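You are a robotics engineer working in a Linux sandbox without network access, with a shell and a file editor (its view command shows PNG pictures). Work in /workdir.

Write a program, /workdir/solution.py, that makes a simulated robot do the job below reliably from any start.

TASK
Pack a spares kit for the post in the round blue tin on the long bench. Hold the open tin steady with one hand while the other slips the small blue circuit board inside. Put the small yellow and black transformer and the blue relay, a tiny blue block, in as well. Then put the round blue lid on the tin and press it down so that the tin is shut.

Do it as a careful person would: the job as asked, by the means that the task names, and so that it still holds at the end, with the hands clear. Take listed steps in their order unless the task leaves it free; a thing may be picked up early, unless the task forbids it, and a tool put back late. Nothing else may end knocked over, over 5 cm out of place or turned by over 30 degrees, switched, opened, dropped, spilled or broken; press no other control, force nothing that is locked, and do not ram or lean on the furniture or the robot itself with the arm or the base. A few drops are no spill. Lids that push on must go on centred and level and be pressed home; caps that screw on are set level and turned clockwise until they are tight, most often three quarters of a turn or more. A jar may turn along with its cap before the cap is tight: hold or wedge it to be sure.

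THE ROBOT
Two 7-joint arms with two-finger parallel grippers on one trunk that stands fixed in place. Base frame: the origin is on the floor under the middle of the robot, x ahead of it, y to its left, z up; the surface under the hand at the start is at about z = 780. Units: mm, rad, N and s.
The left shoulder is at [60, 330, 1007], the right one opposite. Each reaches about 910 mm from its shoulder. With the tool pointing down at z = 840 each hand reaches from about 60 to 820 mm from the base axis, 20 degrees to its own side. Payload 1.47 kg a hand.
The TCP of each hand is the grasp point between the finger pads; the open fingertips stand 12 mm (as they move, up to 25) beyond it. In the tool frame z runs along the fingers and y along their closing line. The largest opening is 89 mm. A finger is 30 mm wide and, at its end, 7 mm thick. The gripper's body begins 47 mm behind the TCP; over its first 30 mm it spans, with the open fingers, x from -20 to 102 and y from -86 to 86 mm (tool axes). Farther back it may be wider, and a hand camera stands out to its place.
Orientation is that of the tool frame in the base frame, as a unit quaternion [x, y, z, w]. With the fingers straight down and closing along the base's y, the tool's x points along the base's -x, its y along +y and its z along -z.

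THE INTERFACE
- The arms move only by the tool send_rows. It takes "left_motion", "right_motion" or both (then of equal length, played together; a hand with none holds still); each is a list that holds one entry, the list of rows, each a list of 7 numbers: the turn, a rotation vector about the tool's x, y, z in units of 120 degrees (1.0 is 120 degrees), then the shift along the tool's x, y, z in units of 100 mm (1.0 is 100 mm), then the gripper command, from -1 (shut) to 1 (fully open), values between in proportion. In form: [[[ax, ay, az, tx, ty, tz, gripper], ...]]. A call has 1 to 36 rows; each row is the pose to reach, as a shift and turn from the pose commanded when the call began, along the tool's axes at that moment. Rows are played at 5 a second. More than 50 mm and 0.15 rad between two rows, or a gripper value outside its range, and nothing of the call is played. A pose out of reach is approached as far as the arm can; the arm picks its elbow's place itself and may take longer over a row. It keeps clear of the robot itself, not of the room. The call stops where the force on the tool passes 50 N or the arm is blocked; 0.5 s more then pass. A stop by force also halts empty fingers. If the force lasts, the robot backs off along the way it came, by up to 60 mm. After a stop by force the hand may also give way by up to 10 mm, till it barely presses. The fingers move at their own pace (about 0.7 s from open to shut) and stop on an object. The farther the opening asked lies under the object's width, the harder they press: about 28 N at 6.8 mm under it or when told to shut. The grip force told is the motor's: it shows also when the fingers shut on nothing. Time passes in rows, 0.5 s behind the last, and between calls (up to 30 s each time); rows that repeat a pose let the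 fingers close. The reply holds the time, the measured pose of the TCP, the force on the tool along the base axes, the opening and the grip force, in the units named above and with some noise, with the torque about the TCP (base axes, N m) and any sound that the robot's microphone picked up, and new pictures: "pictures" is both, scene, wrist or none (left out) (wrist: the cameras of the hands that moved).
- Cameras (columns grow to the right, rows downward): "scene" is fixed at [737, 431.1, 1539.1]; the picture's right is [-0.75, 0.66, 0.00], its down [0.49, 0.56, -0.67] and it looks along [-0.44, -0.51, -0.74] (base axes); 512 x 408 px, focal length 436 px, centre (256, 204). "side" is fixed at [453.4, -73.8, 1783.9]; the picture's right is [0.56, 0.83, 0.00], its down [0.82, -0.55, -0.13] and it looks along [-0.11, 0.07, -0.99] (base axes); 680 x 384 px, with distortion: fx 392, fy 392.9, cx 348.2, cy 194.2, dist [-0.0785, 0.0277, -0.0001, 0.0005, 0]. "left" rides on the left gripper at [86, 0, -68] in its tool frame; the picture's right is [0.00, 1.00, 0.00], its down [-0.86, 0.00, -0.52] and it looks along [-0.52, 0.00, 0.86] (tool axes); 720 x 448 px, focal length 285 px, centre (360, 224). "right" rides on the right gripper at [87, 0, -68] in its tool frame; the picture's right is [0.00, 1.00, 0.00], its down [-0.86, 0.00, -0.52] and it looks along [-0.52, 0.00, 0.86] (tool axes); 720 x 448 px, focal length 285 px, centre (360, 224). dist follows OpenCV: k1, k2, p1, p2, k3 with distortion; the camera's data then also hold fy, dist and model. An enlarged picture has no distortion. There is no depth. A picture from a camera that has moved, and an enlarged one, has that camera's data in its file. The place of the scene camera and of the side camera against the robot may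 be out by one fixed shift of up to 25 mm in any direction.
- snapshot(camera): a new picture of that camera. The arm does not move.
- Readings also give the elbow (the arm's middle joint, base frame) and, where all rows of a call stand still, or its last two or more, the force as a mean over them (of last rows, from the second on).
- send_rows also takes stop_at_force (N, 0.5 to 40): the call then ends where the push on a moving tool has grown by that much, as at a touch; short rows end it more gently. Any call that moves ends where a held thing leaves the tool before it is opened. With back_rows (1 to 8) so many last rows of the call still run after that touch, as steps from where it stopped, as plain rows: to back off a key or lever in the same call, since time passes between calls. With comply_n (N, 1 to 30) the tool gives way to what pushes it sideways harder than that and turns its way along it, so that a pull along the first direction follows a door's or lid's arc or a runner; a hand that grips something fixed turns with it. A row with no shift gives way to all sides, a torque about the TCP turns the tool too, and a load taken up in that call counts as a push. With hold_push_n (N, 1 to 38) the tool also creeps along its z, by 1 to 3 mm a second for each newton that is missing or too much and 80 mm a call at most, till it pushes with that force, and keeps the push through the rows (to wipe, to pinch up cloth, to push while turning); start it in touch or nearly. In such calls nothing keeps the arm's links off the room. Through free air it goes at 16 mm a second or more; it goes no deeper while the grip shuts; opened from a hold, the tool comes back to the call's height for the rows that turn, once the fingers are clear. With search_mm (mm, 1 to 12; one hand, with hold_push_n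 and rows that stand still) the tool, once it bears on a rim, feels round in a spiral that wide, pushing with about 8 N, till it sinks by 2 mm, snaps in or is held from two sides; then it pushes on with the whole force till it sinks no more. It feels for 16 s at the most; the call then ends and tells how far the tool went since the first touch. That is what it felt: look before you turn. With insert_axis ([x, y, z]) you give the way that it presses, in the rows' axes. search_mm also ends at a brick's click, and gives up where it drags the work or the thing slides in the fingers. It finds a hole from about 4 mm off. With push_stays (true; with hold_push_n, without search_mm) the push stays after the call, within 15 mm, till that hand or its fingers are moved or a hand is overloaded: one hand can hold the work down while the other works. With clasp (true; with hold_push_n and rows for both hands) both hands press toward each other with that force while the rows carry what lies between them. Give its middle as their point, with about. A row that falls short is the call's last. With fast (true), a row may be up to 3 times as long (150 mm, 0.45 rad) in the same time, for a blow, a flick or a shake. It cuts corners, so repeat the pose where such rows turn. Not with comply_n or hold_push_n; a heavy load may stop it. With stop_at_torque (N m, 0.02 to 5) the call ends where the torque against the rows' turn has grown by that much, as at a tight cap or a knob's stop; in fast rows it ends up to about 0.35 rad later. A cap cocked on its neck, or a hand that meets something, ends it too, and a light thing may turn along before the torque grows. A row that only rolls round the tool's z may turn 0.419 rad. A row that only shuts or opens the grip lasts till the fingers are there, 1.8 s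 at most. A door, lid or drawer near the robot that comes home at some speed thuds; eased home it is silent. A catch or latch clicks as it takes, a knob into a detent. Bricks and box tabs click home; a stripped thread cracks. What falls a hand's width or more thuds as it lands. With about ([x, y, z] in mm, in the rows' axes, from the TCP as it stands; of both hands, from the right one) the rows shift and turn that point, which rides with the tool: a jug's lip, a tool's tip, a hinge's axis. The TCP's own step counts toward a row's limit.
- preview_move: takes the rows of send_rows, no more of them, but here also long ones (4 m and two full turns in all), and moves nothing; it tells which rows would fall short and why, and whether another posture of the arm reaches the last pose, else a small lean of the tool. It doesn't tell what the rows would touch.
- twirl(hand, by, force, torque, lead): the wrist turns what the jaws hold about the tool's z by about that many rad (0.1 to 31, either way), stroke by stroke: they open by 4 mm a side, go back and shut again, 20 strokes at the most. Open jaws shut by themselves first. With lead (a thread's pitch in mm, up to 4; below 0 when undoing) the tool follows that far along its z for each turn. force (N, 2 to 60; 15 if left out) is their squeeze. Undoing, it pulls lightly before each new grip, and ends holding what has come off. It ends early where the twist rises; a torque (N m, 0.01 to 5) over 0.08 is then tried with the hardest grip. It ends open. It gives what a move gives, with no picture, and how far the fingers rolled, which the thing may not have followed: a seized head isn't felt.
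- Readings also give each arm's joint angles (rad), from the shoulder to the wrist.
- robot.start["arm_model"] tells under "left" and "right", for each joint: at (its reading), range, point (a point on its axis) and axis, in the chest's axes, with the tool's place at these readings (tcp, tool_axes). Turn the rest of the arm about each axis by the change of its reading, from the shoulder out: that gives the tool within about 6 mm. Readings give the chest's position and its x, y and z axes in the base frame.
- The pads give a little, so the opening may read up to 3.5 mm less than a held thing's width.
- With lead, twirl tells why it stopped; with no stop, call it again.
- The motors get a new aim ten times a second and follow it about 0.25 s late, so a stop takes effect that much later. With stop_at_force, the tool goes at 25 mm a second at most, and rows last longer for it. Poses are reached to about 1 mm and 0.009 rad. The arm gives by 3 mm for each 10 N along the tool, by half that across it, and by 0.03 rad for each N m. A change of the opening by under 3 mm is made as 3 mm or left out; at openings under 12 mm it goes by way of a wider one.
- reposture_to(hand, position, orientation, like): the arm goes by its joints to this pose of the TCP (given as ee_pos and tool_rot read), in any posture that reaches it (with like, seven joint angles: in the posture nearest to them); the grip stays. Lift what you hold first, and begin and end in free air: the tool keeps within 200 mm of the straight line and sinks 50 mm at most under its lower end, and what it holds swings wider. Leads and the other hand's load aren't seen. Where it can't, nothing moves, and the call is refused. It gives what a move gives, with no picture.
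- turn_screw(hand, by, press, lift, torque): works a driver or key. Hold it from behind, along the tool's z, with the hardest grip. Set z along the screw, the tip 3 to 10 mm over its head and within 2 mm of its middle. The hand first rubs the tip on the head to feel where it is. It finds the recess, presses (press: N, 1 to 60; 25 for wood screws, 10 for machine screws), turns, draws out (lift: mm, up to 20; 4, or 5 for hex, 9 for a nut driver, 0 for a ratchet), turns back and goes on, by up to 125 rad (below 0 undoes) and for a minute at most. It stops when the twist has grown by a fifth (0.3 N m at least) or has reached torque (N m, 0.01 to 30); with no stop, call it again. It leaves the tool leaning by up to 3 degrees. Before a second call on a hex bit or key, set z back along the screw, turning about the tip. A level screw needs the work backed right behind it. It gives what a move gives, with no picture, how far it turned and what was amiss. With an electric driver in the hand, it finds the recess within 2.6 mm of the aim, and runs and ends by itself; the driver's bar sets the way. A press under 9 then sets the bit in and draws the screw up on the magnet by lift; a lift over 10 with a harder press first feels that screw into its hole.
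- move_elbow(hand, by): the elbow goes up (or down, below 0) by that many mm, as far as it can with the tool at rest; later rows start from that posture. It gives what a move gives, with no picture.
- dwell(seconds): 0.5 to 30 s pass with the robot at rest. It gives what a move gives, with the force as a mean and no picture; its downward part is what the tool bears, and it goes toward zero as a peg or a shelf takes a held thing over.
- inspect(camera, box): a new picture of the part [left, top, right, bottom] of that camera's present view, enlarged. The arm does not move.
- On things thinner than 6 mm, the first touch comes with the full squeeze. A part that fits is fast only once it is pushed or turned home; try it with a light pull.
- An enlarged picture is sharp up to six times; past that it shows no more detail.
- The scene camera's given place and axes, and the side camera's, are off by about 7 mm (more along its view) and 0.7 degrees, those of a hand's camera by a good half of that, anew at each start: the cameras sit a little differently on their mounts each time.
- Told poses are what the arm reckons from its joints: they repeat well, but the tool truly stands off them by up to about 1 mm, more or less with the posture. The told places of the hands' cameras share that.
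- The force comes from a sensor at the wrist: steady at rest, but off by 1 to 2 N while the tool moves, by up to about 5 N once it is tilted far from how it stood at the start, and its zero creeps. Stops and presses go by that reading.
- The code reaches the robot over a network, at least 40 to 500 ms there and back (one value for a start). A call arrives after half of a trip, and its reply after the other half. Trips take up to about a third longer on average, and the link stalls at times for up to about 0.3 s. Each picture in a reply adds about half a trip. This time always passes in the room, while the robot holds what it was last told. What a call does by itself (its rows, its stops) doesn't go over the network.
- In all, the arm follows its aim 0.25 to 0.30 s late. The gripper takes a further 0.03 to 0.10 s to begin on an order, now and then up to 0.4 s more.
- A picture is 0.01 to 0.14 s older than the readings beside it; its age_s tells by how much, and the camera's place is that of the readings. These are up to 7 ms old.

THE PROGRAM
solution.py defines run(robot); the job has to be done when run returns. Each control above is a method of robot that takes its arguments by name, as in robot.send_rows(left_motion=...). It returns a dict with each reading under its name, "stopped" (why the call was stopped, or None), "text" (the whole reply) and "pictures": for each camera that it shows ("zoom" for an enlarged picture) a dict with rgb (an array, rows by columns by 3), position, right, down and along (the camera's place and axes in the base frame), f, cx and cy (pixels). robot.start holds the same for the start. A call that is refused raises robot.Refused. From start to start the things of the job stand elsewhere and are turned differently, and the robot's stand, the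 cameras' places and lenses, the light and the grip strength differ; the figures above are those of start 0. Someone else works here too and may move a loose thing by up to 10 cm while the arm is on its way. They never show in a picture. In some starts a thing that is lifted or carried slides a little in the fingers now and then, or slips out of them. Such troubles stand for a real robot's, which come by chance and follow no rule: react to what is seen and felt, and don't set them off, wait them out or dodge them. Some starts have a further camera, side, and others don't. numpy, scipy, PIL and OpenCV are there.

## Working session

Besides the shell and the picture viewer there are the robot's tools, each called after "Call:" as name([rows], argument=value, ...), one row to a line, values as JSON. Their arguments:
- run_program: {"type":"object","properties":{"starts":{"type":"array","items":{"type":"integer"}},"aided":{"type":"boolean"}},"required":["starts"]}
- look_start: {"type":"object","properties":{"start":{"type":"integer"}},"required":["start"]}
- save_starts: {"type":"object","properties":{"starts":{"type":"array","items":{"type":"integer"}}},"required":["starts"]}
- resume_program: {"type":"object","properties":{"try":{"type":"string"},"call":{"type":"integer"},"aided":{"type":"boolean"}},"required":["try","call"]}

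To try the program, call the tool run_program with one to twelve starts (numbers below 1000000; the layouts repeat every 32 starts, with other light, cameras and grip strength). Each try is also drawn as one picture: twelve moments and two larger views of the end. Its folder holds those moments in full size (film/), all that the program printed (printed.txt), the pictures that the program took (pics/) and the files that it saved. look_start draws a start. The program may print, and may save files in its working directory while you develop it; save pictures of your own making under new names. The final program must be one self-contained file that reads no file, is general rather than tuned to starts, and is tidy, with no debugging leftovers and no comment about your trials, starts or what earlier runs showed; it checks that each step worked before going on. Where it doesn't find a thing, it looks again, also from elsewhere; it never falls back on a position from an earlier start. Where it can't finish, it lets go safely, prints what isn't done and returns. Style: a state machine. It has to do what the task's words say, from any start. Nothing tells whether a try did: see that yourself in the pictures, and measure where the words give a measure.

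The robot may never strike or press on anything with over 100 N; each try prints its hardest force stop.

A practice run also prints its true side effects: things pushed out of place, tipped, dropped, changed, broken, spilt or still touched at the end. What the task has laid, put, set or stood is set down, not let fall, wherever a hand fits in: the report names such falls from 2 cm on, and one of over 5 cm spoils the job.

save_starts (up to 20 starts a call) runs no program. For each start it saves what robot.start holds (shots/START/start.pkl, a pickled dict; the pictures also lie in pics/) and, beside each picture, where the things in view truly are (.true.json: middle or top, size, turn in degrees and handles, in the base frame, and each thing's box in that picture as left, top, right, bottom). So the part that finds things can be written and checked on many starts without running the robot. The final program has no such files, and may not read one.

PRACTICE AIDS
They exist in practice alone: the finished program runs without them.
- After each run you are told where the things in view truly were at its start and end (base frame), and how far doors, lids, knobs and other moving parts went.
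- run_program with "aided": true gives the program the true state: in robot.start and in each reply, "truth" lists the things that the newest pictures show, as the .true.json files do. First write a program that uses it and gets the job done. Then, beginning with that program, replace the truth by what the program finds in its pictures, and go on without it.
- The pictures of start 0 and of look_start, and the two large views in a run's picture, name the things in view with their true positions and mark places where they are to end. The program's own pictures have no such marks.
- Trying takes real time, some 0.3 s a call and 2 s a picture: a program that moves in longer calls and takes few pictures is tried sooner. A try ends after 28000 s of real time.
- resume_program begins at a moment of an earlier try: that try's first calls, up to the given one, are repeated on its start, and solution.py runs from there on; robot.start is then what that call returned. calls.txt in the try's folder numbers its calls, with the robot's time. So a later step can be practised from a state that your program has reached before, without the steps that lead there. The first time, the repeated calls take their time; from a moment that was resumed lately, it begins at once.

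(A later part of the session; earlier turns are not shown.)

Call:
run_program(starts=[1,2,3,6,7,8,10,13,23,24,28,29], aided=true)

```text
start 1: the program ran to its end; ended at 68 s after 44 calls; force stops 0; side effects: none; picture: runs/009_start1/film.png
truly, at the start (base frame, mm): timing board middle [617.0, 31.0, 786.0], turned 169.0 degrees; biscuit tin middle [335.0, -46.0, 822.0], turned 106.0 degrees; transformer middle [640.0, 122.0, 795.0], turned 173.0 degrees; relay middle [539.0, -128.0, 790.0], turned 33.0 degrees; yellow pot middle [400.0, -240.0, 830.0], turned 180.0 degrees; lid middle [400.0, 250.0, 797.0], turned 180.0 degrees
truly, at the end (base frame, mm): timing board middle [617.0, 31.0, 786.0], turned 169.0 degrees; biscuit tin middle [335.0, -46.0, 822.0], turned 106.0 degrees; transformer middle [640.0, 122.0, 795.0], turned 173.0 degrees; relay middle [539.0, -128.0, 790.0], turned 33.0 degrees; yellow pot middle [400.0, -240.0, 830.0], turned 180.0 degrees; lid middle [400.0, 250.0, 797.0], turned 180.0 degrees; power board middle [540.0, -530.0, 813.0], turned -87.0 degrees; timing board middle [430.0, -710.0, 806.0], turned -85.0 degrees
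999.9] [-53.7  -0.1  -0.1] F [0.0, -0.2, 0.1] T [0.02, 0.0, 0.0] gap 88.8 0.1 t 21.0 None
left go [ 335.  -46. 1000.] [56.  0.  0.] -> [335.2 -46.1 999.8] [56.6 -0.   0.2] F [0.0, 0.1, 0.0] T [-0.02, 0.0, 0.0] gap 88.8 0.1 t 24.9 None
left go [335. -46. 930.] [1. 0. 0.] -> [334.7 -46.2 930.6] [ 0.7  0.1 -0.3] F [-0.2, 0.2, 0.0] T [-0.05, -0.04, 0.0] gap 88.8 0.1 t 27.4 None
left go [550.9  66.5 925. ] [-28.   0.   0.] -> [551.   67.2 924.8] [-28.2  -0.1   0.1] F [0.0, 0.5, 0.1] T [-0.04, -0.01, -0.01] gap 88.8 0.1 t 29.7 None
left go [617.  31. 910.] [349.   0.   0.] -> [616.7  31.5 910.1] [-10.9   0.1   0.1] F [0.1, 0.1, 0.2] T [-0.02, 0.0, -0.01] gap 88.8 0.1 t 31.2 None
left go [569.4 147.3 925. ] [-20.   0.   0.] -> [568.7 147.3 925.4] [-19.5  -0.    0. ] F [0.1, 0.0, 0.1] T [0.0, 0.01, -0.01] gap 88.8 0.1 t 33.0 None
left go [640. 122. 910.] [353.   0.   0.] -> [640.  121.3 908.9] [-7.  -0.2 -0. ] F [-0.1, 0.2, -0.4] T [-0.03, 0.0, -0.01] gap 88.8 0.0 t 34.4 None
left go [400. 250. 925.] [-13.   0.   0.] -> [400.5 250.8 925.4] [-13.6   0.2  -0.1] F [-0.1, 0.0, 0.1] T [0.0, -0.03, -0.01] gap 88.8 0.1 t 36.9 None
left go [ 330  400 1100] [0. 0. 0.] -> [ 329.9  399.5 1100.4] [ 0.  -0.1  0.1] F [-0.1, 0.2, 0.2] T [-0.04, -0.01, -0.02] gap 88.8 0.0 t 39.2 None
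right go [ 580 -100 1080] [0. 0. 0.] -> [ 580.5 -100.2 1080.5] [-0.1 -0.   0. ] F [0.3, -0.1, 0.0] T [0.01, 0.03, 0.02] gap 88.8 0.1 t 43.6 None
right go [ 335.  -46. 1000.] [156.   0.   0.] -> [335.3 -47.2 999.3] [ 1.558e+02 -1.000e-01  3.000e-01] F [-0.3, -0.1, 0.2] T [0.0, -0.05, 0.01] gap 88.8 0.1 t 49.5 None
right go [ 335.  -46. 1000.] [46.  0.  0.] -> [ 334.8  -45.6 1000.2] [46.3  0.4  0.3] F [0.1, -0.1, 0.1] T [0.0, 0.01, 0.02] gap 88.8 0.1 t 53.4 None
right go [ 335.  -46. 1000.] [-64.   0.   0.] -> [ 335.2  -45.7 1000. ] [-64.5   0.1  -0.1] F [0.0, -0.1, -0.1] T [0.02, 0.0, 0.01] gap 88.8 0.0 t 57.2 None
right go [335. -46. 930.] [-9.  0.  0.] -> [335.  -46.  930.3] [-8.9  0.  -0.5] F [-0.1, -0.4, 0.2] T [0.05, -0.02, 0.01] gap 88.8 0.0 t 59.8 None
right go [ 469.9 -157.1  925. ] [23.  0.  0.] -> [ 469.1 -156.2  925.3] [23.2  0.2  0.3] F [0.2, -0.2, 0.2] T [0.03, 0.02, 0.01] gap 88.8 0.0 t 62.5 None
right go [ 539. -128.  910.] [33.  0.  0.] -> [ 540.3 -129.   910. ] [32.5  0.  -0.3] F [0.4, 0.1, -0.2] T [-0.04, 0.06, 0.0] gap 88.8 0.0 t 64.6 None
right go [ 330 -400 1100] [0. 0. 0.] -> [ 331.3 -402.1 1099.7] [ 0.3 -0.1  0.6] F [0.0, 0.0, 0.0] T [0.01, -0.01, 0.01] gap 88.8 0.0 t 67.5 None

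start 2: the program ran to its end; ended at 78 s after 43 calls; force stops 0; side effects: none; picture: runs/009_start2/film.png
truly, at the start (base frame, mm): timing board middle [623.0, -138.0, 786.0], turned 19.0 degrees; biscuit tin middle [413.0, -146.0, 822.0], turned 5.0 degrees; transformer middle [644.0, 76.0, 795.0], turned -68.0 degrees; relay middle [588.0, -28.0, 790.0], turned -41.0 degrees; yellow pot middle [400.0, -340.0, 830.0], turned 180.0 degrees; lid middle [400.0, 150.0, 797.0], turned 180.0 degrees
truly, at the end (base frame, mm): timing board middle [623.0, -138.0, 786.0], turned 19.0 degrees; biscuit tin middle [413.0, -146.0, 822.0], turned 5.0 degrees; transformer middle [644.0, 76.0, 795.0], turned -68.0 degrees; relay middle [588.0, -28.0, 790.0], turned -41.0 degrees; yellow pot middle [400.0, -340.0, 830.0], turned 180.0 degrees; lid middle [400.0, 150.0, 797.0], turned 180.0 degrees; power board middle [540.0, -630.0, 813.0], turned -87.0 degrees
 0.3, -0.1] T [-0.05, 0.04, 0.0] gap 88.8 0.0 t 22.8 None
left go [ 413. -146. 1000.] [57.  0.  0.] -> [ 412.7 -145.9 1000.1] [56.5  0.1 -0.1] F [-0.2, 0.3, -0.3] T [-0.03, -0.04, 0.0] gap 88.8 0.0 t 26.9 None
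left go [ 413. -146.  930.] [2. 0. 0.] -> [ 412.6 -146.6  929.4] [1.6 0.1 0.1] F [0.7, 0.4, -0.7] T [-0.05, 0.1, 0.0] gap 88.8 0.2 t 29.5 None
left go [575.2 105.9 925. ] [-24.   0.   0.] -> [575.  105.5 924.3] [-23.7  -0.1  -0.2] F [0.3, 0.2, -0.2] T [-0.03, 0.04, 0.0] gap 88.8 0.1 t 33.0 None
left go [644.  76. 910.] [-68.   0.   0.] -> [644.8  77.1 910.3] [-67.8  -0.1  -0.1] F [0.3, 0.1, -0.3] T [-0.01, 0.04, -0.01] gap 88.8 0.1 t 36.1 None
left go [400. 150. 925.] [-28.   0.   0.] -> [399.1 150.3 923.6] [-27.8   0.   -0.1] F [0.3, 0.1, -0.2] T [-0.01, 0.04, 0.0] gap 88.8 0.1 t 38.7 None
left go [ 330  400 1100] [0. 0. 0.] -> [ 330.4  400.3 1100.4] [-0.2  0.5 -0.2] F [0.3, -0.1, -0.1] T [0.02, 0.04, 0.0] gap 88.8 0.0 t 41.4 None
right go [ 580 -100 1080] [0. 0. 0.] -> [ 579.5 -102.1 1079.7] [-0.1 -0.1 -0.1] F [-0.5, 0.3, 0.0] T [-0.05, -0.08, 0.02] gap 88.8 0.0 t 46.7 None
right go [ 413. -146. 1000.] [138.   0.   0.] -> [ 413.2 -145.8  999.3] [ 1.377e+02 -1.000e-01 -1.000e-01] F [-0.1, 0.1, -0.4] T [-0.01, 0.0, 0.02] gap 88.8 0.0 t 51.6 None
right go [ 413. -146. 1000.] [28.  0.  0.] -> [ 413.7 -145.6 1000.3] [27.3 -0.   0. ] F [-0.1, 0.1, 0.1] T [-0.02, -0.02, 0.02] gap 88.8 0.0 t 56.5 None
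right go [ 413. -146. 1000.] [-82.   0.   0.] -> [ 412.7 -146.5  999.7] [-82.5  -0.2   0. ] F [-0.5, 0.3, 0.1] T [-0.05, -0.06, 0.02] gap 88.8 0.1 t 60.6 None
right go [ 413. -146.  930.] [-27.   0.   0.] -> [ 412.8 -145.8  929.8] [-27.2  -0.3  -0.4] F [-0.6, 0.1, 0.2] T [-0.01, -0.07, 0.02] gap 88.8 0.1 t 63.2 None
right go [ 552.  -162.2  925. ] [19.  0.  0.] -> [ 552.5 -163.1  926.5] [18.6  0.5 -0.1] F [-0.1, 0.0, 0.4] T [0.0, -0.04, 0.01] gap 88.8 0.1 t 65.7 None
right go [ 623. -138.  910.] [19.  0.  0.] -> [ 622.1 -137.4  910.6] [19.   0.1 -0.2] F [-0.2, 0.3, 0.0] T [-0.05, -0.03, 0.0] gap 88.8 0.0 t 68.1 None
right go [522.9 -65.2 925. ] [30.  0.  0.] -> [523.3 -65.4 924.4] [29.8  0.   0.1] F [-0.2, 0.2, -0.1] T [-0.04, -0.04, 0.02] gap 88.8 0.0 t 70.8 None
right go [588. -28. 910.] [-41.   0.   0.] -> [588.6 -27.7 910.4] [-41.1  -0.4  -0.3] F [-0.2, 0.2, 0.3] T [-0.02, -0.04, 0.02] gap 88.8 0.0 t 73.9 None
right go [ 330 -400 1100] [0. 0. 0.] -> [ 328.5 -401.2 1098.4] [-0.1  0.3  0.1] F [-0.6, 0.3, 0.3] T [-0.05, -0.08, 0.01] gap 88.8 0.1 t 77.6 None

start 3: the program ran to its end; ended at 75 s after 44 calls; force stops 0; side effects: none; picture: runs/009_start3/film.png
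truly, at the start (base frame, mm): timing board middle [539.0, -86.0, 786.0], turned -28.0 degrees; biscuit tin middle [302.0, -85.0, 822.0], turned 114.0 degrees; transformer middle [517.0, 124.0, 795.0], turned 93.0 degrees; relay middle [596.0, -188.0, 790.0], turned 107.0 degrees; yellow pot middle [350.0, -290.0, 830.0], turned 180.0 degrees; lid middle [350.0, 200.0, 797.0], turned 180.0 degrees
truly, at the end (base frame, mm): timing board middle [539.0, -86.0, 786.0], turned -28.0 degrees; biscuit tin middle [302.0, -85.0, 822.0], turned 114.0 degrees; transformer middle [517.0, 124.0, 795.0], turned 93.0 degrees; relay middle [596.0, -188.0, 790.0], turned 107.0 degrees; yellow pot middle [350.0, -290.0, 830.0], turned 180.0 degrees; lid middle [350.0, 200.0, 797.0], turned 180.0 degrees; power board middle [490.0, -580.0, 813.0], turned -87.0 degrees
 0.2   0.1] F [0.0, 0.3, -0.2] T [-0.04, 0.01, 0.0] gap 88.7 0.0 t 21.7 None
left go [ 302.  -85. 1000.] [50.  0.  0.] -> [ 302.2  -85.3 1000.8] [50.2 -0.1  0.2] F [-0.2, 0.3, 0.0] T [-0.05, -0.02, 0.0] gap 88.7 0.0 t 25.7 None
left go [302. -85. 930.] [-5.  0.  0.] -> [302.1 -84.5 929.5] [-4.8 -0.2  0.1] F [0.2, 0.2, 0.1] T [-0.04, 0.04, 0.01] gap 88.7 0.0 t 28.2 None
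left go [448.6 154.8 925. ] [-24.   0.   0.] -> [448.3 155.8 925.1] [-24.1   0.2  -0.2] F [-0.1, 0.3, 0.0] T [-0.03, 0.0, 0.0] gap 88.7 0.1 t 30.8 None
left go [517. 124. 910.] [273.   0.   0.] -> [517.1 123.3 910.5] [-87.1  -0.2  -0.1] F [0.1, 0.2, 0.7] T [-0.04, 0.02, 0.0] gap 88.7 0.1 t 33.5 None
left go [350. 200. 925.] [-24.   0.   0.] -> [349.3 200.2 924.6] [-24.    0.2   0. ] F [0.1, 0.2, 0.2] T [-0.03, 0.01, 0.0] gap 88.7 0.0 t 36.3 None
left go [ 330  400 1100] [0. 0. 0.] -> [ 330.2  399.9 1099.3] [-0.1  0.  -0.1] F [-0.1, 0.2, 0.0] T [-0.04, 0.0, -0.01] gap 88.7 0.1 t 38.8 None
right go [ 580 -100 1080] [0. 0. 0.] -> [ 579.2  -99.4 1080.6] [ 0.1 -0.2 -0.2] F [0.1, 0.2, 0.3] T [-0.03, 0.0, 0.01] gap 88.7 0.1 t 43.3 None
right go [ 302.  -85. 1000.] [155.   0.   0.] -> [ 302.   -84.7 1000.1] [ 1.554e+02  1.000e-01 -1.000e-01] F [0.2, 0.1, -0.1] T [-0.02, 0.03, 0.01] gap 88.7 0.1 t 49.2 None
right go [ 302.  -85. 1000.] [45.  0.  0.] -> [302.7 -85.  999.5] [45.2 -0.3 -0. ] F [0.2, 0.2, -0.3] T [-0.03, 0.02, -0.01] gap 88.7 0.0 t 53.2 None
right go [ 302.  -85. 1000.] [-65.   0.   0.] -> [ 301.7  -85.3 1000.2] [-64.6  -0.3  -0. ] F [0.3, 0.1, -0.4] T [-0.03, 0.03, 0.0] gap 88.7 0.1 t 57.2 None
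right go [302. -85. 930.] [-10.   0.   0.] -> [302.8 -84.6 929.5] [-9.6  0.3 -0.3] F [0.2, 0.0, -0.2] T [-0.01, 0.02, 0.0] gap 88.7 0.1 t 59.7 None
right go [ 472.2 -120.   925. ] [27.  0.  0.] -> [ 471.6 -119.8  924.8] [26.9 -0.1  0. ] F [0.1, 0.2, -0.3] T [-0.02, 0.01, 0.0] gap 88.7 0.1 t 62.5 None
right go [539. -86. 910.] [-28.   0.   0.] -> [538.4 -86.3 910.7] [-27.8  -0.1  -0. ] F [0.2, -0.1, -0.2] T [0.01, 0.02, 0.0] gap 88.7 0.1 t 65.2 None
right go [ 523.5 -207.2  925. ] [15.  0.  0.] -> [ 523.9 -206.8  924.9] [14.8  0.2  0.3] F [0.3, 0.0, -0.1] T [-0.01, 0.04, 0.0] gap 88.7 0.0 t 68.1 None
right go [ 596. -188.  910.] [287.   0.   0.] -> [ 597.4 -187.9  909.9] [-73.3   0.3   0.1] F [0.5, 0.4, 0.2] T [-0.06, 0.05, 0.01] gap 88.7 0.0 t 71.4 None
right go [ 330 -400 1100] [0. 0. 0.] -> [ 330.8 -402.  1100.3] [ 0.  -0.2  0.2] F [0.3, 0.1, -0.3] T [-0.01, 0.03, 0.0] gap 88.7 0.0 t 75.1 None

start 6: the program ran to its end; ended at 83 s after 43 calls; force stops 0; side effects: none; picture: runs/009_start6/film.png
truly, at the start (base frame, mm): timing board middle [560.0, -98.0, 786.0], turned 148.0 degrees; biscuit tin middle [339.0, -166.0, 822.0], turned 9.0 degrees; transformer middle [636.0, 28.0, 795.0], turned 73.0 degrees; relay middle [481.0, -182.0, 790.0], turned 120.0 degrees; lid middle [400.0, 150.0, 797.0], turned -180.0 degrees; yellow pot middle [400.0, -340.0, 830.0], turned -180.0 degrees
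truly, at the end (base frame, mm): timing board middle [560.0, -98.0, 786.0], turned 148.0 degrees; biscuit tin middle [339.0, -166.0, 822.0], turned 9.0 degrees; transformer middle [636.0, 28.0, 795.0], turned 73.0 degrees; relay middle [481.0, -182.0, 790.0], turned 120.0 degrees; yellow pot middle [400.0, -340.0, 830.0], turned -180.0 degrees; lid middle [400.0, 150.0, 797.0], turned -180.0 degrees; power board middle [540.0, -630.0, 813.0], turned -87.0 degrees
0.1] T [0.03, 0.02, -0.01] gap 88.8 0.1 t 25.1 None
left go [ 339. -166. 1000.] [49.  0.  0.] -> [ 339.5 -165.7 1000.2] [49.3  0.1 -0. ] F [0.0, -0.5, -0.1] T [0.07, -0.01, 0.0] gap 88.8 0.0 t 29.3 None
left go [ 339. -166.  930.] [-6.  0.  0.] -> [ 338.7 -166.2  929.3] [-5.8  0.1  0.1] F [0.1, -0.2, 0.2] T [0.02, 0.0, -0.01] gap 88.8 0.0 t 32.2 None
left go [569.6  62.8 925. ] [-28.   0.   0.] -> [569.4  62.2 924.7] [-27.7  -0.3  -0.4] F [0.5, -0.4, 0.6] T [0.06, 0.05, 0.0] gap 88.8 0.0 t 35.3 None
left go [636.  28. 910.] [253.   0.   0.] -> [635.4  29.  910.3] [-106.7   -0.     0.3] F [-0.1, -0.2, 0.1] T [0.02, 0.0, -0.01] gap 88.8 0.1 t 38.8 None
left go [400. 150. 925.] [-28.   0.   0.] -> [400.7 151.1 924.6] [-28.   -0.1  -0. ] F [-0.2, -0.3, -0.2] T [0.05, -0.04, 0.0] gap 88.8 0.0 t 42.5 None
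left go [ 330  400 1100] [0. 0. 0.] -> [ 329.5  400.4 1100.3] [-0.2  0.2 -0.1] F [0.2, -0.3, -0.1] T [0.05, 0.04, 0.01] gap 88.8 0.0 t 45.4 None
right go [ 580 -100 1080] [0. 0. 0.] -> [ 580.2 -100.5 1078.4] [-0.2 -0.3 -0.1] F [0.2, 0.1, 0.2] T [0.0, 0.02, 0.0] gap 88.8 0.1 t 50.1 None
right go [ 339. -166. 1000.] [140.   0.   0.] -> [ 339.1 -166.2  999.4] [ 1.407e+02 -1.000e-01 -0.000e+00] F [-0.4, 0.0, 0.1] T [0.01, -0.07, 0.0] gap 88.8 0.0 t 55.2 None
right go [ 339. -166. 1000.] [30.  0.  0.] -> [ 339.1 -166.5  999.9] [30.3 -0.2  0.1] F [-0.1, 0.0, 0.0] T [0.03, -0.01, -0.01] gap 88.8 0.0 t 59.5 None
right go [ 339. -166. 1000.] [-80.   0.   0.] -> [ 338.2 -166.2 1000.1] [-79.6  -0.1   0.1] F [0.0, 0.4, 0.2] T [-0.04, 0.0, -0.02] gap 88.8 0.0 t 64.6 None
right go [ 339. -166.  930.] [-25.   0.   0.] -> [ 338.9 -166.   929.6] [-24.2  -0.1  -0.1] F [0.0, 0.1, 0.6] T [0.0, -0.02, 0.01] gap 88.8 0.1 t 67.5 None
right go [ 492.  -129.6  925. ] [25.  0.  0.] -> [ 492.6 -129.8  926.5] [24.8  0.2  0.1] F [-0.2, 0.5, 0.2] T [-0.07, -0.03, 0.0] gap 88.8 0.1 t 70.4 None
right go [560. -98. 910.] [328.   0.   0.] -> [560.2 -98.7 910.1] [-32.   -0.1  -0.1] F [0.0, 0.4, 0.1] T [-0.05, -0.03, 0.0] gap 88.8 0.1 t 73.3 None
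right go [ 410.2 -206.9  925. ] [19.  0.  0.] -> [ 409.6 -206.2  923.9] [19.2  0.4  0.1] F [-0.3, 0.3, -0.1] T [-0.02, -0.05, -0.01] gap 88.8 0.0 t 76.2 None
right go [ 481. -182.  910.] [300.   0.   0.] -> [ 481.3 -182.   909.4] [-60.3  -0.1  -0.5] F [-0.1, 0.4, 0.2] T [-0.04, -0.03, 0.0] gap 88.8 0.1 t 79.7 None
right go [ 330 -400 1100] [0. 0. 0.] -> [ 329.5 -400.5 1099.5] [ 0.5  0.5 -0.2] F [0.1, 0.2, -0.3] T [0.0, 0.0, 0.0] gap 88.8 0.1 t 82.8 None

start 7: the program ran to its end; ended at 73 s after 44 calls; force stops 0; side effects: none; picture: runs/009_start7/film.png
truly, at the start (base frame, mm): timing board middle [625.0, -47.0, 786.0], turned -174.0 degrees; biscuit tin middle [403.0, -30.0, 822.0], turned -141.0 degrees; transformer middle [686.0, 96.0, 795.0], turned -2.0 degrees; relay middle [648.0, 17.0, 790.0], turned -30.0 degrees; yellow pot middle [450.0, -240.0, 830.0], turned 180.0 degrees; lid middle [450.0, 250.0, 797.0], turned 180.0 degrees
truly, at the end (base frame, mm): timing board middle [625.0, -47.0, 786.0], turned -174.0 degrees; biscuit tin middle [403.0, -30.0, 822.0], turned -141.0 degrees; transformer middle [686.0, 96.0, 795.0], turned -2.0 degrees; relay middle [648.0, 17.0, 790.0], turned -30.0 degrees; yellow pot middle [450.0, -240.0, 830.0], turned 180.0 degrees; lid middle [450.0, 250.0, 797.0], turned 180.0 degrees; power board middle [590.0, -530.0, 813.0], turned -87.0 degrees
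46.   0.   0.] -> [ 403.3  -29.6 1000.5] [-46.4  -0.1  -0.2] F [0.1, 0.4, -0.4] T [-0.06, 0.02, 0.0] gap 88.8 0.0 t 22.6 None
left go [ 403.  -30. 1000.] [64.  0.  0.] -> [ 403.2  -30.  1000.6] [63.9  0.3 -0. ] F [0.4, 0.2, -0.1] T [-0.02, 0.05, 0.0] gap 88.8 0.0 t 26.7 None
left go [403. -30. 930.] [9. 0. 0.] -> [403.  -30.  929.3] [ 8.4 -0.1 -0.3] F [-0.1, 0.1, 0.0] T [-0.01, -0.01, 0.0] gap 88.8 0.1 t 29.4 None
left go [615.7 122.3 925. ] [-20.   0.   0.] -> [616.1 121.4 926.4] [-20.8   0.1   0. ] F [-0.1, 0.5, -0.4] T [-0.08, -0.02, 0.0] gap 88.8 0.0 t 32.0 None
left go [686.  96. 910.] [-2.  0.  0.] -> [686.   97.5 910.6] [-1.5  0.2  0.2] F [0.5, -0.1, -0.1] T [0.01, 0.04, 0.0] gap 88.8 0.1 t 33.8 None
left go [581.8  52.2 925. ] [-28.   0.   0.] -> [581.3  51.8 924.2] [-28.2   0.2  -0.2] F [0.4, 0.3, 0.0] T [-0.05, 0.06, 0.0] gap 88.8 0.1 t 35.7 None
left go [648.  17. 910.] [-30.   0.   0.] -> [648.1  17.4 910. ] [-29.7  -0.3   0.2] F [0.4, 0.1, 0.5] T [-0.04, 0.06, 0.0] gap 88.8 0.0 t 37.2 None
left go [450. 250. 925.] [-12.   0.   0.] -> [450.6 251.3 925.1] [-11.6   0.3  -0.2] F [0.5, 0.1, -0.2] T [-0.02, 0.07, 0.0] gap 88.8 0.0 t 40.1 None
left go [ 330  400 1100] [0. 0. 0.] -> [ 331.2  399.4 1100.7] [-0.1 -0.3  0.2] F [0.1, 0.2, -0.1] T [-0.04, 0.02, 0.01] gap 88.8 0.0 t 42.8 None
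right go [ 580 -100 1080] [0. 0. 0.] -> [ 580.8 -100.8 1079.3] [-0.1  0.1 -0.3] F [0.4, 0.2, 0.2] T [-0.04, 0.05, -0.01] gap 88.8 0.0 t 47.5 None
right go [ 403.  -30. 1000.] [151.   0.   0.] -> [ 403.   -29.8 1000.1] [151.2  -0.3   0.2] F [-0.1, 0.0, 0.1] T [0.01, -0.01, 0.0] gap 88.8 0.0 t 53.8 None
right go [ 403.  -30. 1000.] [41.  0.  0.] -> [402.9 -30.1 999.7] [41.   0.1  0.2] F [0.1, 0.2, -0.1] T [-0.03, 0.01, 0.0] gap 88.8 0.1 t 58.1 None
right go [ 403.  -30. 1000.] [-69.   0.   0.] -> [ 403.5  -30.5 1000.1] [-68.7  -0.   -0.2] F [0.1, 0.1, 0.0] T [-0.03, 0.01, 0.0] gap 88.8 0.0 t 62.2 None
right go [403. -30. 930.] [-14.   0.   0.] -> [402.8 -29.8 929.9] [-13.9   0.   -0.2] F [0.1, 0.3, 0.2] T [-0.05, 0.02, 0.0] gap 88.8 0.1 t 65.0 None
right go [557.9 -80.6 925. ] [27.  0.  0.] -> [558.  -80.4 925.4] [26.6 -0.   0.4] F [0.2, 0.5, 0.0] T [-0.07, 0.02, 0.0] gap 88.8 0.1 t 67.3 None
right go [625. -47. 910.] [6. 0. 0.] -> [625.2 -47.1 910.7] [ 5.8  0.1 -0. ] F [0.2, 0.4, 0.6] T [-0.06, 0.02, 0.01] gap 88.8 0.0 t 69.0 None
right go [ 330 -400 1100] [0. 0. 0.] -> [ 330.  -400.4 1098.7] [0.2 0.3 0.3] F [0.4, 0.5, 0.4] T [-0.08, 0.06, 0.0] gap 88.8 0.2 t 72.9 None

start 8: the program ran to its end; ended at 71 s after 43 calls; force stops 0; side effects: none; picture: runs/009_start8/film.png
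truly, at the start (base frame, mm): timing board middle [668.0, 33.0, 786.0], turned 120.0 degrees; biscuit tin middle [481.0, -78.0, 822.0], turned 4.0 degrees; transformer middle [559.0, 92.0, 795.0], turned -141.0 degrees; relay middle [682.0, -137.0, 790.0], turned -47.0 degrees; lid middle [450.0, 250.0, 797.0], turned 180.0 degrees; yellow pot middle [450.0, -240.0, 830.0], turned 180.0 degrees
truly, at the end (base frame, mm): timing board middle [668.0, 33.0, 786.0], turned 120.0 degrees; biscuit tin middle [481.0, -78.0, 822.0], turned 4.0 degrees; transformer middle [559.0, 92.0, 795.0], turned -141.0 degrees; relay middle [682.0, -137.0, 790.0], turned -47.0 degrees; yellow pot middle [450.0, -240.0, 830.0], turned 180.0 degrees; lid middle [450.0, 250.0, 797.0], turned 180.0 degrees; power board middle [590.0, -530.0, 813.0], turned -87.0 degrees
  0.2] F [0.1, 0.0, 0.0] T [0.0, 0.01, 0.0] gap 88.8 0.0 t 21.9 None
left go [ 481.  -78. 1000.] [66.  0.  0.] -> [481.  -77.3 999.6] [65.8 -0.3  0. ] F [-0.1, -0.3, 0.0] T [0.05, -0.01, 0.01] gap 88.8 0.0 t 25.8 None
left go [481. -78. 930.] [11.  0.  0.] -> [481.3 -78.2 930. ] [10.7  0.2  0.4] F [0.2, 0.0, 0.3] T [0.0, 0.04, 0.01] gap 88.8 0.1 t 28.2 None
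left go [600.6  65.9 925. ] [-26.   0.   0.] -> [599.6  67.4 924.2] [-25.8   0.2  -0.2] F [-0.3, 0.1, -0.2] T [0.02, -0.02, 0.01] gap 88.8 0.0 t 30.2 None
left go [668.  33. 910.] [300.   0.   0.] -> [668.2  32.6 910.2] [-60.    0.2  -0.1] F [-0.4, -0.2, 0.1] T [0.03, -0.06, 0.0] gap 88.8 0.1 t 32.4 None
left go [491.3 124.3 925. ] [-25.   0.   0.] -> [490.7 123.8 925.9] [-25.7   0.1   0. ] F [0.1, -0.3, 0.1] T [0.04, 0.01, 0.0] gap 88.8 0.2 t 34.4 None
left go [559.  92. 910.] [39.  0.  0.] -> [559.9  92.6 909.2] [39.3  0.1  0.1] F [-0.1, -0.1, -0.1] T [0.03, -0.01, 0.0] gap 88.8 0.1 t 37.2 None
left go [450. 250. 925.] [-12.   0.   0.] -> [449.6 250.5 925.4] [-11.8  -0.    0.2] F [-0.3, -0.2, 0.0] T [0.04, -0.03, 0.02] gap 88.8 0.1 t 39.6 None
left go [ 330  400 1100] [0. 0. 0.] -> [ 330.2  399.  1100.4] [ 0.  -0.  -0.1] F [-0.2, 0.1, -0.1] T [-0.01, -0.03, 0.01] gap 88.8 0.1 t 41.9 None
right go [ 580 -100 1080] [0. 0. 0.] -> [ 580.5 -101.7 1078.7] [-0.1 -0.3  0.1] F [-0.2, 0.2, 0.1] T [-0.02, -0.02, -0.01] gap 88.8 0.1 t 47.2 None
right go [ 481.  -78. 1000.] [141.   0.   0.] -> [ 481.3  -78.9 1000.9] [ 1.408e+02 -1.000e-01 -1.000e-01] F [0.3, -0.1, 0.2] T [0.01, 0.04, 0.0] gap 88.8 0.0 t 52.0 None
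right go [ 481.  -78. 1000.] [31.  0.  0.] -> [480.4 -77.3 999.7] [30.6 -0.3 -0.1] F [-0.1, 0.1, 0.1] T [-0.02, -0.01, 0.0] gap 88.8 0.0 t 55.9 None
right go [ 481.  -78. 1000.] [-79.   0.   0.] -> [481.2 -78.3 999.5] [-79.    0.2  -0. ] F [-0.3, 0.2, -0.1] T [-0.03, -0.03, 0.0] gap 88.8 0.2 t 59.7 None
right go [481. -78. 930.] [-24.   0.   0.] -> [481.3 -77.3 930. ] [-24.   -0.1  -0. ] F [-0.3, 0.2, -0.1] T [-0.03, -0.04, 0.0] gap 88.8 0.2 t 62.2 None
right go [ 610.4 -159.2  925. ] [17.  0.  0.] -> [ 610.3 -159.7  925.7] [17.2  0.3 -0.1] F [-0.3, -0.1, 0.1] T [0.01, -0.04, 0.0] gap 88.8 0.1 t 64.4 None
right go [ 682. -137.  910.] [-47.   0.   0.] -> [ 681.6 -136.9  909.5] [-46.9  -0.1  -0. ] F [-0.2, 0.1, 0.1] T [-0.01, -0.02, 0.01] gap 88.8 0.0 t 67.2 None
right go [ 330 -400 1100] [0. 0. 0.] -> [ 330.7 -398.5 1099.6] [ 0.  -0.2  0.1] F [-0.1, 0.1, 0.0] T [-0.02, -0.01, 0.0] gap 88.8 0.0 t 71.3 None

start 10: the program ran to its end; ended at 75 s after 43 calls; force stops 0; side effects: none; picture: runs/009_start10/film.png
truly, at the start (base frame, mm): timing board middle [548.0, 128.0, 786.0], turned -87.0 degrees; biscuit tin middle [420.0, -113.0, 822.0], turned -85.0 degrees; transformer middle [638.0, 114.0, 795.0], turned 134.0 degrees; relay middle [554.0, -236.0, 790.0], turned 63.0 degrees; yellow pot middle [400.0, -290.0, 830.0], turned 180.0 degrees; lid middle [400.0, 200.0, 797.0], turned 180.0 degrees
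truly, at the end (base frame, mm): timing board middle [548.0, 128.0, 786.0], turned -87.0 degrees; biscuit tin middle [420.0, -113.0, 822.0], turned -85.0 degrees; transformer middle [638.0, 114.0, 795.0], turned 134.0 degrees; relay middle [554.0, -236.0, 790.0], turned 63.0 degrees; yellow pot middle [400.0, -290.0, 830.0], turned 180.0 degrees; lid middle [400.0, 200.0, 797.0], turned 180.0 degrees; power board middle [540.0, -580.0, 813.0], turned -87.0 degrees
99.9] [-50.4  -0.1  -0. ] F [0.4, -0.2, -0.3] T [0.03, 0.07, -0.01] gap 88.8 0.1 t 23.0 None
left go [ 420. -113. 1000.] [59.  0.  0.] -> [ 420.7 -112.6 1000.6] [58.6 -0.   0. ] F [0.1, 0.4, -0.2] T [-0.06, 0.01, 0.0] gap 88.8 0.1 t 27.1 None
left go [ 420. -113.  930.] [4. 0. 0.] -> [ 419.7 -113.5  929.6] [4.  0.  0.1] F [0.0, 0.2, -0.5] T [-0.03, 0.01, 0.0] gap 88.8 0.1 t 29.8 None
left go [478.7 156.7 925. ] [-22.   0.   0.] -> [477.2 157.6 924.1] [-22.3   0.3  -0.3] F [0.4, 0.2, -0.1] T [-0.03, 0.05, 0.0] gap 88.8 0.0 t 32.4 None
left go [548. 128. 910.] [-87.   0.   0.] -> [548.9 128.  909.4] [-87.1  -0.2  -0.3] F [0.4, 0.2, 0.0] T [-0.05, 0.05, 0.0] gap 88.8 0.1 t 35.3 None
left go [567.7 140.3 925. ] [-20.   0.   0.] -> [567.2 139.7 926. ] [-20.3  -0.1  -0. ] F [0.3, 0.2, -0.4] T [-0.03, 0.04, 0.0] gap 88.8 0.1 t 38.2 None
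left go [638. 114. 910.] [314.   0.   0.] -> [637.8 114.  909.3] [-46.3   0.1   0.3] F [0.1, 0.6, -0.1] T [-0.08, 0.0, 0.0] gap 88.8 0.1 t 40.1 None
left go [400. 200. 925.] [-21.   0.   0.] -> [399.7 199.1 925.5] [-20.8   0.4  -0.2] F [0.4, 0.0, -0.3] T [0.01, 0.06, 0.0] gap 88.8 0.0 t 42.6 None
left go [ 330  400 1100] [0. 0. 0.] -> [ 330.5  399.6 1100.4] [-0.1 -0.1  0.2] F [0.2, 0.1, 0.0] T [-0.02, 0.03, 0.0] gap 88.8 0.1 t 45.2 None
right go [ 580 -100 1080] [0. 0. 0.] -> [ 578.  -100.4 1079.2] [ 0.2 -0.2  0. ] F [-0.2, -0.2, -0.1] T [0.04, -0.03, 0.01] gap 88.8 0.0 t 50.6 None
right go [ 420. -113. 1000.] [141.   0.   0.] -> [ 420.4 -112.6  999.5] [141.3  -0.4  -0.3] F [-0.4, -0.1, 0.1] T [0.02, -0.05, 0.0] gap 88.8 0.0 t 55.5 None
right go [ 420. -113. 1000.] [31.  0.  0.] -> [ 420.  -112.5  999.8] [30.9 -0.3  0.1] F [0.0, -0.4, -0.3] T [0.06, 0.0, 0.01] gap 88.8 0.0 t 59.7 None
right go [ 420. -113. 1000.] [-79.   0.   0.] -> [ 419.7 -114.  1000.1] [-78.9  -0.2   0.1] F [0.0, 0.0, 0.0] T [0.01, 0.01, 0.01] gap 88.8 0.1 t 63.9 None
right go [ 420. -113.  930.] [-24.   0.   0.] -> [ 420.1 -112.8  930.5] [-23.9   0.   -0.1] F [-0.4, 0.1, -0.3] T [-0.02, -0.05, 0.0] gap 88.8 0.1 t 66.5 None
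right go [ 480.3 -250.   925. ] [11.  0.  0.] -> [ 480.4 -250.4  925.1] [10.4 -0.  -0.1] F [0.2, 0.1, -0.2] T [-0.02, 0.02, 0.0] gap 88.8 0.1 t 68.8 None
right go [ 554. -236.  910.] [63.  0.  0.] -> [ 554.2 -235.4  909.6] [63.2 -0.2 -0.1] F [0.2, -0.1, 0.1] T [0.03, 0.01, 0.0] gap 88.8 0.0 t 71.5 None
right go [ 330 -400 1100] [0. 0. 0.] -> [ 329.5 -400.9 1099.8] [0.1 0.3 0.3] F [0.1, 0.0, 0.0] T [-0.01, 0.01, 0.0] gap 88.8 0.0 t 74.5 None

start 13: the program ran to its end; ended at 84 s after 46 calls; force stops 0; side effects: none; picture: runs/009_start13/film.png
truly, at the start (base frame, mm): timing board middle [622.0, -203.0, 786.0], turned 10.0 degrees; biscuit tin middle [355.0, -46.0, 822.0], turned 149.0 degrees; transformer middle [545.0, 119.0, 795.0], turned 26.0 degrees; relay middle [556.0, -125.0, 790.0], turned 94.0 degrees; lid middle [400.0, 250.0, 797.0], turned 180.0 degrees; timing board middle [430.0, -710.0, 806.0], turned -85.0 degrees; power board middle [540.0, -530.0, 813.0], turned -87.0 degrees; television chassis middle [520.0, -710.0, 815.0], turned -90.0 degrees; main board middle [560.0, -750.0, 808.0], turned -94.0 degrees; television speaker middle [420.0, -910.0, 814.0], turned -100.0 degrees
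truly, at the end (base frame, mm): timing board middle [622.0, -203.0, 786.0], turned 10.0 degrees; biscuit tin middle [440.0, -5.0, 822.0], turned 147.0 degrees; transformer middle [545.0, 119.0, 795.0], turned 26.0 degrees; relay middle [556.0, -125.0, 790.0], turned 94.0 degrees; yellow pot middle [400.0, -240.0, 830.0], turned 180.0 degrees; lid middle [400.0, 250.0, 797.0], turned 180.0 degrees; power board middle [540.0, -530.0, 813.0], turned -87.0 degrees; timing board middle [430.0, -710.0, 806.0], turned -85.0 degrees
 ] [-52.   -0.2   0.1] F [0.2, 0.0, 0.1] T [0.0, 0.02, 0.0] gap 88.9 0.0 t 33.0 None
left go [ 355.  -46. 1000.] [58.  0.  0.] -> [354.9 -46.1 999.7] [58.2 -0.1 -0.1] F [-0.1, 0.2, -0.1] T [-0.02, -0.01, 0.0] gap 88.9 0.0 t 36.9 None
left go [355. -46. 930.] [3. 0. 0.] -> [354.8 -45.7 929.3] [ 2.8 -0.2  0.2] F [0.1, 0.0, 0.0] T [0.0, 0.0, 0.01] gap 88.9 0.0 t 39.5 None
left go [476.2 148.9 925. ] [-24.   0.   0.] -> [475.9 149.5 925. ] [-23.1   0.2  -0.4] F [0.0, 0.3, -0.2] T [-0.04, -0.01, 0.01] gap 88.9 0.1 t 41.6 None
left go [545. 119. 910.] [26.  0.  0.] -> [544.6 118.8 910.4] [25.8  0.1 -0. ] F [0.4, 0.3, -0.1] T [-0.04, 0.07, 0.01] gap 88.9 0.0 t 44.0 None
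left go [400. 250. 925.] [-13.   0.   0.] -> [398.9 249.9 924.8] [-13.4   0.2   0.3] F [-0.6, 0.9, 0.3] T [-0.12, -0.06, 0.0] gap 88.9 0.1 t 46.1 None
left go [ 330  400 1100] [0. 0. 0.] -> [ 330.7  399.9 1100.2] [ 0.3 -0.1 -0.2] F [0.2, -0.3, 0.1] T [0.05, 0.04, 0.01] gap 88.9 0.1 t 48.5 None
right go [ 580 -100 1080] [0. 0. 0.] -> [ 580.  -100.8 1080. ] [ 0.2 -0.2  0. ] F [-0.2, -0.3, -0.1] T [0.04, -0.03, 0.0] gap 88.9 0.0 t 53.9 None
right go [ 440.   -5. 1000.] [151.   0.   0.] -> [ 439.6   -4.8 1000.3] [ 1.508e+02  1.000e-01 -3.000e-01] F [0.1, -0.4, 0.0] T [0.05, 0.02, 0.0] gap 88.9 0.0 t 59.8 None
right go [ 440.   -5. 1000.] [41.  0.  0.] -> [440.3  -5.1 999.6] [40.5  0.   0.1] F [-0.1, -0.2, 0.0] T [0.03, -0.02, 0.0] gap 88.9 0.2 t 63.8 None
right go [ 440.   -5. 1000.] [-69.   0.   0.] -> [440.1  -5.  999.8] [-69.6   0.   -0.3] F [-0.1, -0.1, -0.1] T [0.02, -0.01, 0.0] gap 88.9 0.1 t 67.8 None
right go [440.  -5. 930.] [-14.   0.   0.] -> [440.   -5.  930.3] [-14.4   0.2  -0.3] F [-0.1, 0.0, 0.1] T [0.0, 0.0, -0.01] gap 88.9 0.0 t 70.3 None
right go [ 548.8 -219.5  925. ] [13.  0.  0.] -> [ 548.1 -218.8  923.9] [12.5  0.   0.1] F [-0.1, -0.2, -0.1] T [0.02, -0.03, 0.0] gap 88.9 0.2 t 73.5 None
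right go [ 622. -203.  910.] [10.  0.  0.] -> [ 622.2 -201.9  909.6] [10.3 -0.2  0.1] F [0.0, 0.0, -0.1] T [0.0, -0.01, -0.01] gap 88.9 0.1 t 75.0 None
right go [ 486.7 -153.6  925. ] [22.  0.  0.] -> [ 485.8 -154.6  924.6] [22.3  0.2  0.1] F [-0.6, -0.2, -0.4] T [0.03, -0.08, 0.0] gap 88.9 0.1 t 76.8 None
right go [ 556. -125.  910.] [94.  0.  0.] -> [ 556.5 -124.2  910.4] [94.2  0.1  0.1] F [-0.1, -0.2, 0.1] T [0.03, -0.02, -0.01] gap 88.9 0.1 t 79.9 None
right go [ 330 -400 1100] [0. 0. 0.] -> [ 328.8 -399.2 1099.9] [-0.5  0.2  0.2] F [0.0, 0.0, -0.2] T [0.0, 0.0, 0.0] gap 88.9 0.0 t 83.5 None

start 23: the program ran to its end; ended at 89 s after 45 calls; force stops 0; side effects: none; picture: runs/009_start23/film.png
truly, at the start (base frame, mm): timing board middle [656.0, -128.0, 786.0], turned -36.0 degrees; biscuit tin middle [418.0, -46.0, 822.0], turned -101.0 degrees; transformer middle [619.0, 20.0, 795.0], turned 77.0 degrees; relay middle [562.0, 91.0, 790.0], turned 60.0 degrees; timing board middle [480.0, -710.0, 806.0], turned -85.0 degrees; lid middle [450.0, 250.0, 797.0], turned 180.0 degrees; power board middle [590.0, -530.0, 813.0], turned -87.0 degrees; television chassis middle [570.0, -710.0, 815.0], turned -90.0 degrees; main board middle [610.0, -750.0, 808.0], turned -94.0 degrees; television speaker middle [470.0, -910.0, 814.0], turned -100.0 degrees; yellow pot middle [450.0, -240.0, 830.0], turned 180.0 degrees
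truly, at the end (base frame, mm): timing board middle [656.0, -128.0, 786.0], turned -36.0 degrees; biscuit tin middle [418.0, -46.0, 822.0], turned -101.0 degrees; transformer middle [619.0, 20.0, 795.0], turned 77.0 degrees; relay middle [562.0, 91.0, 790.0], turned 60.0 degrees; yellow pot middle [450.0, -240.0, 830.0], turned 180.0 degrees; lid middle [450.0, 250.0, 797.0], turned 180.0 degrees; power board middle [590.0, -530.0, 813.0], turned -87.0 degrees
   0.1] F [0.0, 0.0, 0.2] T [0.0, 0.0, 0.0] gap 88.8 0.1 t 33.9 None
left go [ 418.  -46. 1000.] [64.  0.  0.] -> [418.  -45.8 999. ] [63.6 -0.3  0.4] F [-0.1, -0.3, 0.0] T [0.04, -0.01, 0.0] gap 88.8 0.0 t 38.1 None
left go [418. -46. 930.] [9. 0. 0.] -> [418.2 -45.9 930.5] [ 8.5  0.2 -0. ] F [-0.9, 0.6, 0.4] T [-0.07, -0.11, 0.0] gap 88.8 0.0 t 40.8 None
left go [553.4  56.4 925. ] [-29.   0.   0.] -> [553.4  55.9 925.1] [-29.   -0.1  -0. ] F [0.2, -0.1, 0.0] T [0.0, 0.02, 0.0] gap 88.8 0.1 t 43.2 None
left go [619.  20. 910.] [257.   0.   0.] -> [619.1  20.6 910.1] [-1.031e+02 -2.000e-01  1.000e-01] F [0.0, -0.1, 0.8] T [0.02, -0.01, 0.0] gap 88.8 0.1 t 46.4 None
left go [494.3 123.2 925. ] [-25.   0.   0.] -> [493.6 122.9 924.9] [-25.1   0.3  -0.4] F [0.3, 0.0, -0.2] T [0.01, 0.04, 0.0] gap 88.8 0.0 t 49.8 None
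left go [562.  91. 910.] [60.  0.  0.] -> [562.7  90.7 909.4] [59.7  0.   0.3] F [-0.2, 0.1, 0.0] T [-0.03, -0.03, -0.01] gap 88.8 0.0 t 53.3 None
left go [450. 250. 925.] [-12.   0.   0.] -> [449.6 250.2 924.9] [-11.6   0.1   0. ] F [0.1, -0.4, 0.2] T [0.05, 0.0, 0.0] gap 88.8 0.0 t 56.6 None
left go [ 330  400 1100] [0. 0. 0.] -> [ 330.   399.1 1101.1] [-0.3  0.3  0.2] F [0.2, -0.3, -0.1] T [0.05, 0.02, 0.0] gap 88.8 0.0 t 59.2 None
right go [ 580 -100 1080] [0. 0. 0.] -> [ 580.4 -100.3 1080.5] [-0.1  0.  -0.1] F [0.2, -0.3, 0.4] T [0.05, 0.03, 0.0] gap 88.8 0.1 t 63.9 None
right go [ 418.  -46. 1000.] [148.   0.   0.] -> [ 418.1  -46.2 1000.1] [ 1.486e+02  1.000e-01 -3.000e-01] F [0.0, -0.1, 0.0] T [0.01, -0.01, 0.0] gap 88.8 0.0 t 69.0 None
right go [ 418.  -46. 1000.] [38.  0.  0.] -> [ 418.3  -46.  1000.1] [38.5  0.1 -0.3] F [-0.1, 0.0, 0.0] T [0.01, -0.03, 0.0] gap 88.8 0.1 t 73.2 None
right go [ 418.  -46. 1000.] [-72.   0.   0.] -> [ 418.3  -45.9 1000.1] [-71.6  -0.2  -0.1] F [-0.2, -0.2, 0.2] T [0.02, -0.03, 0.01] gap 88.8 0.1 t 77.5 None
right go [418. -46. 930.] [-17.   0.   0.] -> [417.  -46.7 929.5] [-16.6  -0.3  -0.3] F [-0.4, -0.3, 0.1] T [0.04, -0.05, 0.0] gap 88.8 0.1 t 80.2 None
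right go [ 585.  -152.1  925. ] [19.  0.  0.] -> [ 585.  -151.9  926.7] [18.8  0.1 -0. ] F [-0.3, -0.2, 0.3] T [0.04, -0.05, 0.0] gap 88.8 0.0 t 82.5 None
right go [ 656. -128.  910.] [-36.   0.   0.] -> [ 656.9 -128.3  909.5] [-36.4  -0.1  -0. ] F [0.1, -0.6, 0.3] T [0.09, 0.01, 0.0] gap 88.8 0.0 t 85.2 None
right go [ 330 -400 1100] [0. 0. 0.] -> [ 328.3 -400.9 1098. ] [ 0.2  0.1 -0.1] F [0.3, 0.0, 0.3] T [-0.01, 0.04, 0.01] gap 88.8 0.1 t 88.9 None

start 24: the program ran to its end; ended at 70 s after 43 calls; force stops 0; side effects: none; picture: runs/009_start24/film.png
truly, at the start (base frame, mm): timing board middle [665.0, -134.0, 786.0], turned -59.0 degrees; biscuit tin middle [453.0, -170.0, 822.0], turned 179.0 degrees; transformer middle [481.0, 9.0, 795.0], turned 138.0 degrees; relay middle [659.0, -305.0, 790.0], turned -168.0 degrees; yellow pot middle [450.0, -340.0, 830.0], turned 180.0 degrees; lid middle [450.0, 150.0, 797.0], turned 180.0 degrees
truly, at the end (base frame, mm): timing board middle [665.0, -134.0, 786.0], turned -59.0 degrees; biscuit tin middle [453.0, -170.0, 822.0], turned 179.0 degrees; transformer middle [481.0, 9.0, 795.0], turned 138.0 degrees; relay middle [659.0, -305.0, 790.0], turned -168.0 degrees; yellow pot middle [450.0, -340.0, 830.0], turned 180.0 degrees; lid middle [450.0, 150.0, 797.0], turned 180.0 degrees
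0.8] [-52.1  -0.1  -0.2] F [0.3, 0.2, 0.1] T [-0.04, 0.03, 0.0] gap 88.9 0.1 t 22.4 None
left go [ 453. -170. 1000.] [58.  0.  0.] -> [ 452.9 -170.   999.8] [58.3 -0.3  0. ] F [-0.1, 0.0, 0.2] T [0.0, -0.02, 0.0] gap 88.9 0.0 t 26.3 None
left go [ 453. -170.  930.] [3. 0. 0.] -> [ 452.9 -169.8  929.7] [3.1 0.1 0.5] F [0.1, 0.0, -0.1] T [-0.01, 0.02, 0.01] gap 88.9 0.2 t 28.9 None
left go [421.4  54.5 925. ] [-37.   0.   0.] -> [421.8  54.8 924.6] [-37.3   0.3  -0.4] F [0.0, 0.1, -0.1] T [-0.02, 0.0, 0.01] gap 88.9 0.0 t 31.1 None
left go [481.   9. 910.] [318.   0.   0.] -> [481.    8.7 909.6] [-41.9  -0.2   0.4] F [-0.2, 0.0, -0.2] T [0.0, -0.02, 0.0] gap 88.9 0.0 t 32.7 None
left go [450. 150. 925.] [-25.   0.   0.] -> [449.5 150.3 924.1] [-24.8   0.3  -0.2] F [0.4, -0.2, -0.1] T [0.02, 0.06, 0.0] gap 88.9 0.1 t 34.6 None
left go [ 330  400 1100] [0. 0. 0.] -> [ 330.5  399.8 1101.5] [-0.1  0.1  0. ] F [0.3, -0.2, 0.0] T [0.02, 0.04, 0.0] gap 88.9 0.1 t 37.5 None
right go [ 580 -100 1080] [0. 0. 0.] -> [ 580.5 -100.4 1081.9] [-0.1 -0.   0. ] F [-0.1, 0.0, 0.0] T [0.0, 0.0, 0.0] gap 88.9 0.0 t 42.0 None
right go [ 453. -170. 1000.] [132.   0.   0.] -> [ 452.9 -169.6  998.9] [132.2   0.2  -0.2] F [-0.2, 0.0, -0.5] T [-0.01, -0.02, 0.0] gap 88.9 0.0 t 46.6 None
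right go [ 453. -170. 1000.] [22.  0.  0.] -> [ 453.5 -170.3  999.9] [21.9  0.2 -0.2] F [0.0, 0.0, -0.3] T [0.0, 0.01, 0.0] gap 88.9 0.0 t 50.5 None
right go [ 453. -170. 1000.] [-88.   0.   0.] -> [ 453.1 -169.9  999.9] [-87.9   0.2  -0.1] F [0.0, 0.2, -0.4] T [-0.03, 0.0, 0.0] gap 88.9 0.0 t 54.5 None
right go [ 453. -170.  930.] [-33.   0.   0.] -> [ 452.6 -169.3  930.7] [-32.5  -0.4   0.2] F [-0.1, -0.2, 0.0] T [0.03, -0.02, 0.01] gap 88.9 0.0 t 57.0 None
right go [ 593.7 -157.1  925. ] [18.  0.  0.] -> [ 593.7 -157.3  925. ] [18.1  0.1 -0.2] F [0.0, 0.1, -0.3] T [-0.02, 0.0, 0.01] gap 88.9 0.1 t 59.4 None
right go [ 665. -134.  910.] [-59.   0.   0.] -> [ 664.9 -134.6  909.8] [-59.1  -0.1  -0.1] F [0.1, 0.1, -0.3] T [-0.01, 0.02, 0.01] gap 88.9 0.0 t 62.7 None
right go [ 584.1 -308.1  925. ] [2. 0. 0.] -> [ 583.4 -308.1  924.8] [2.2 0.1 0.2] F [0.0, 0.0, 0.0] T [0.0, 0.02, 0.0] gap 88.9 0.1 t 65.6 None
right go [ 659. -305.  910.] [12.  0.  0.] -> [ 660.1 -304.6  910.6] [12.2 -0.3 -0.2] F [-0.2, 0.0, -0.1] T [0.0, -0.04, 0.01] gap 88.9 0.0 t 66.9 None
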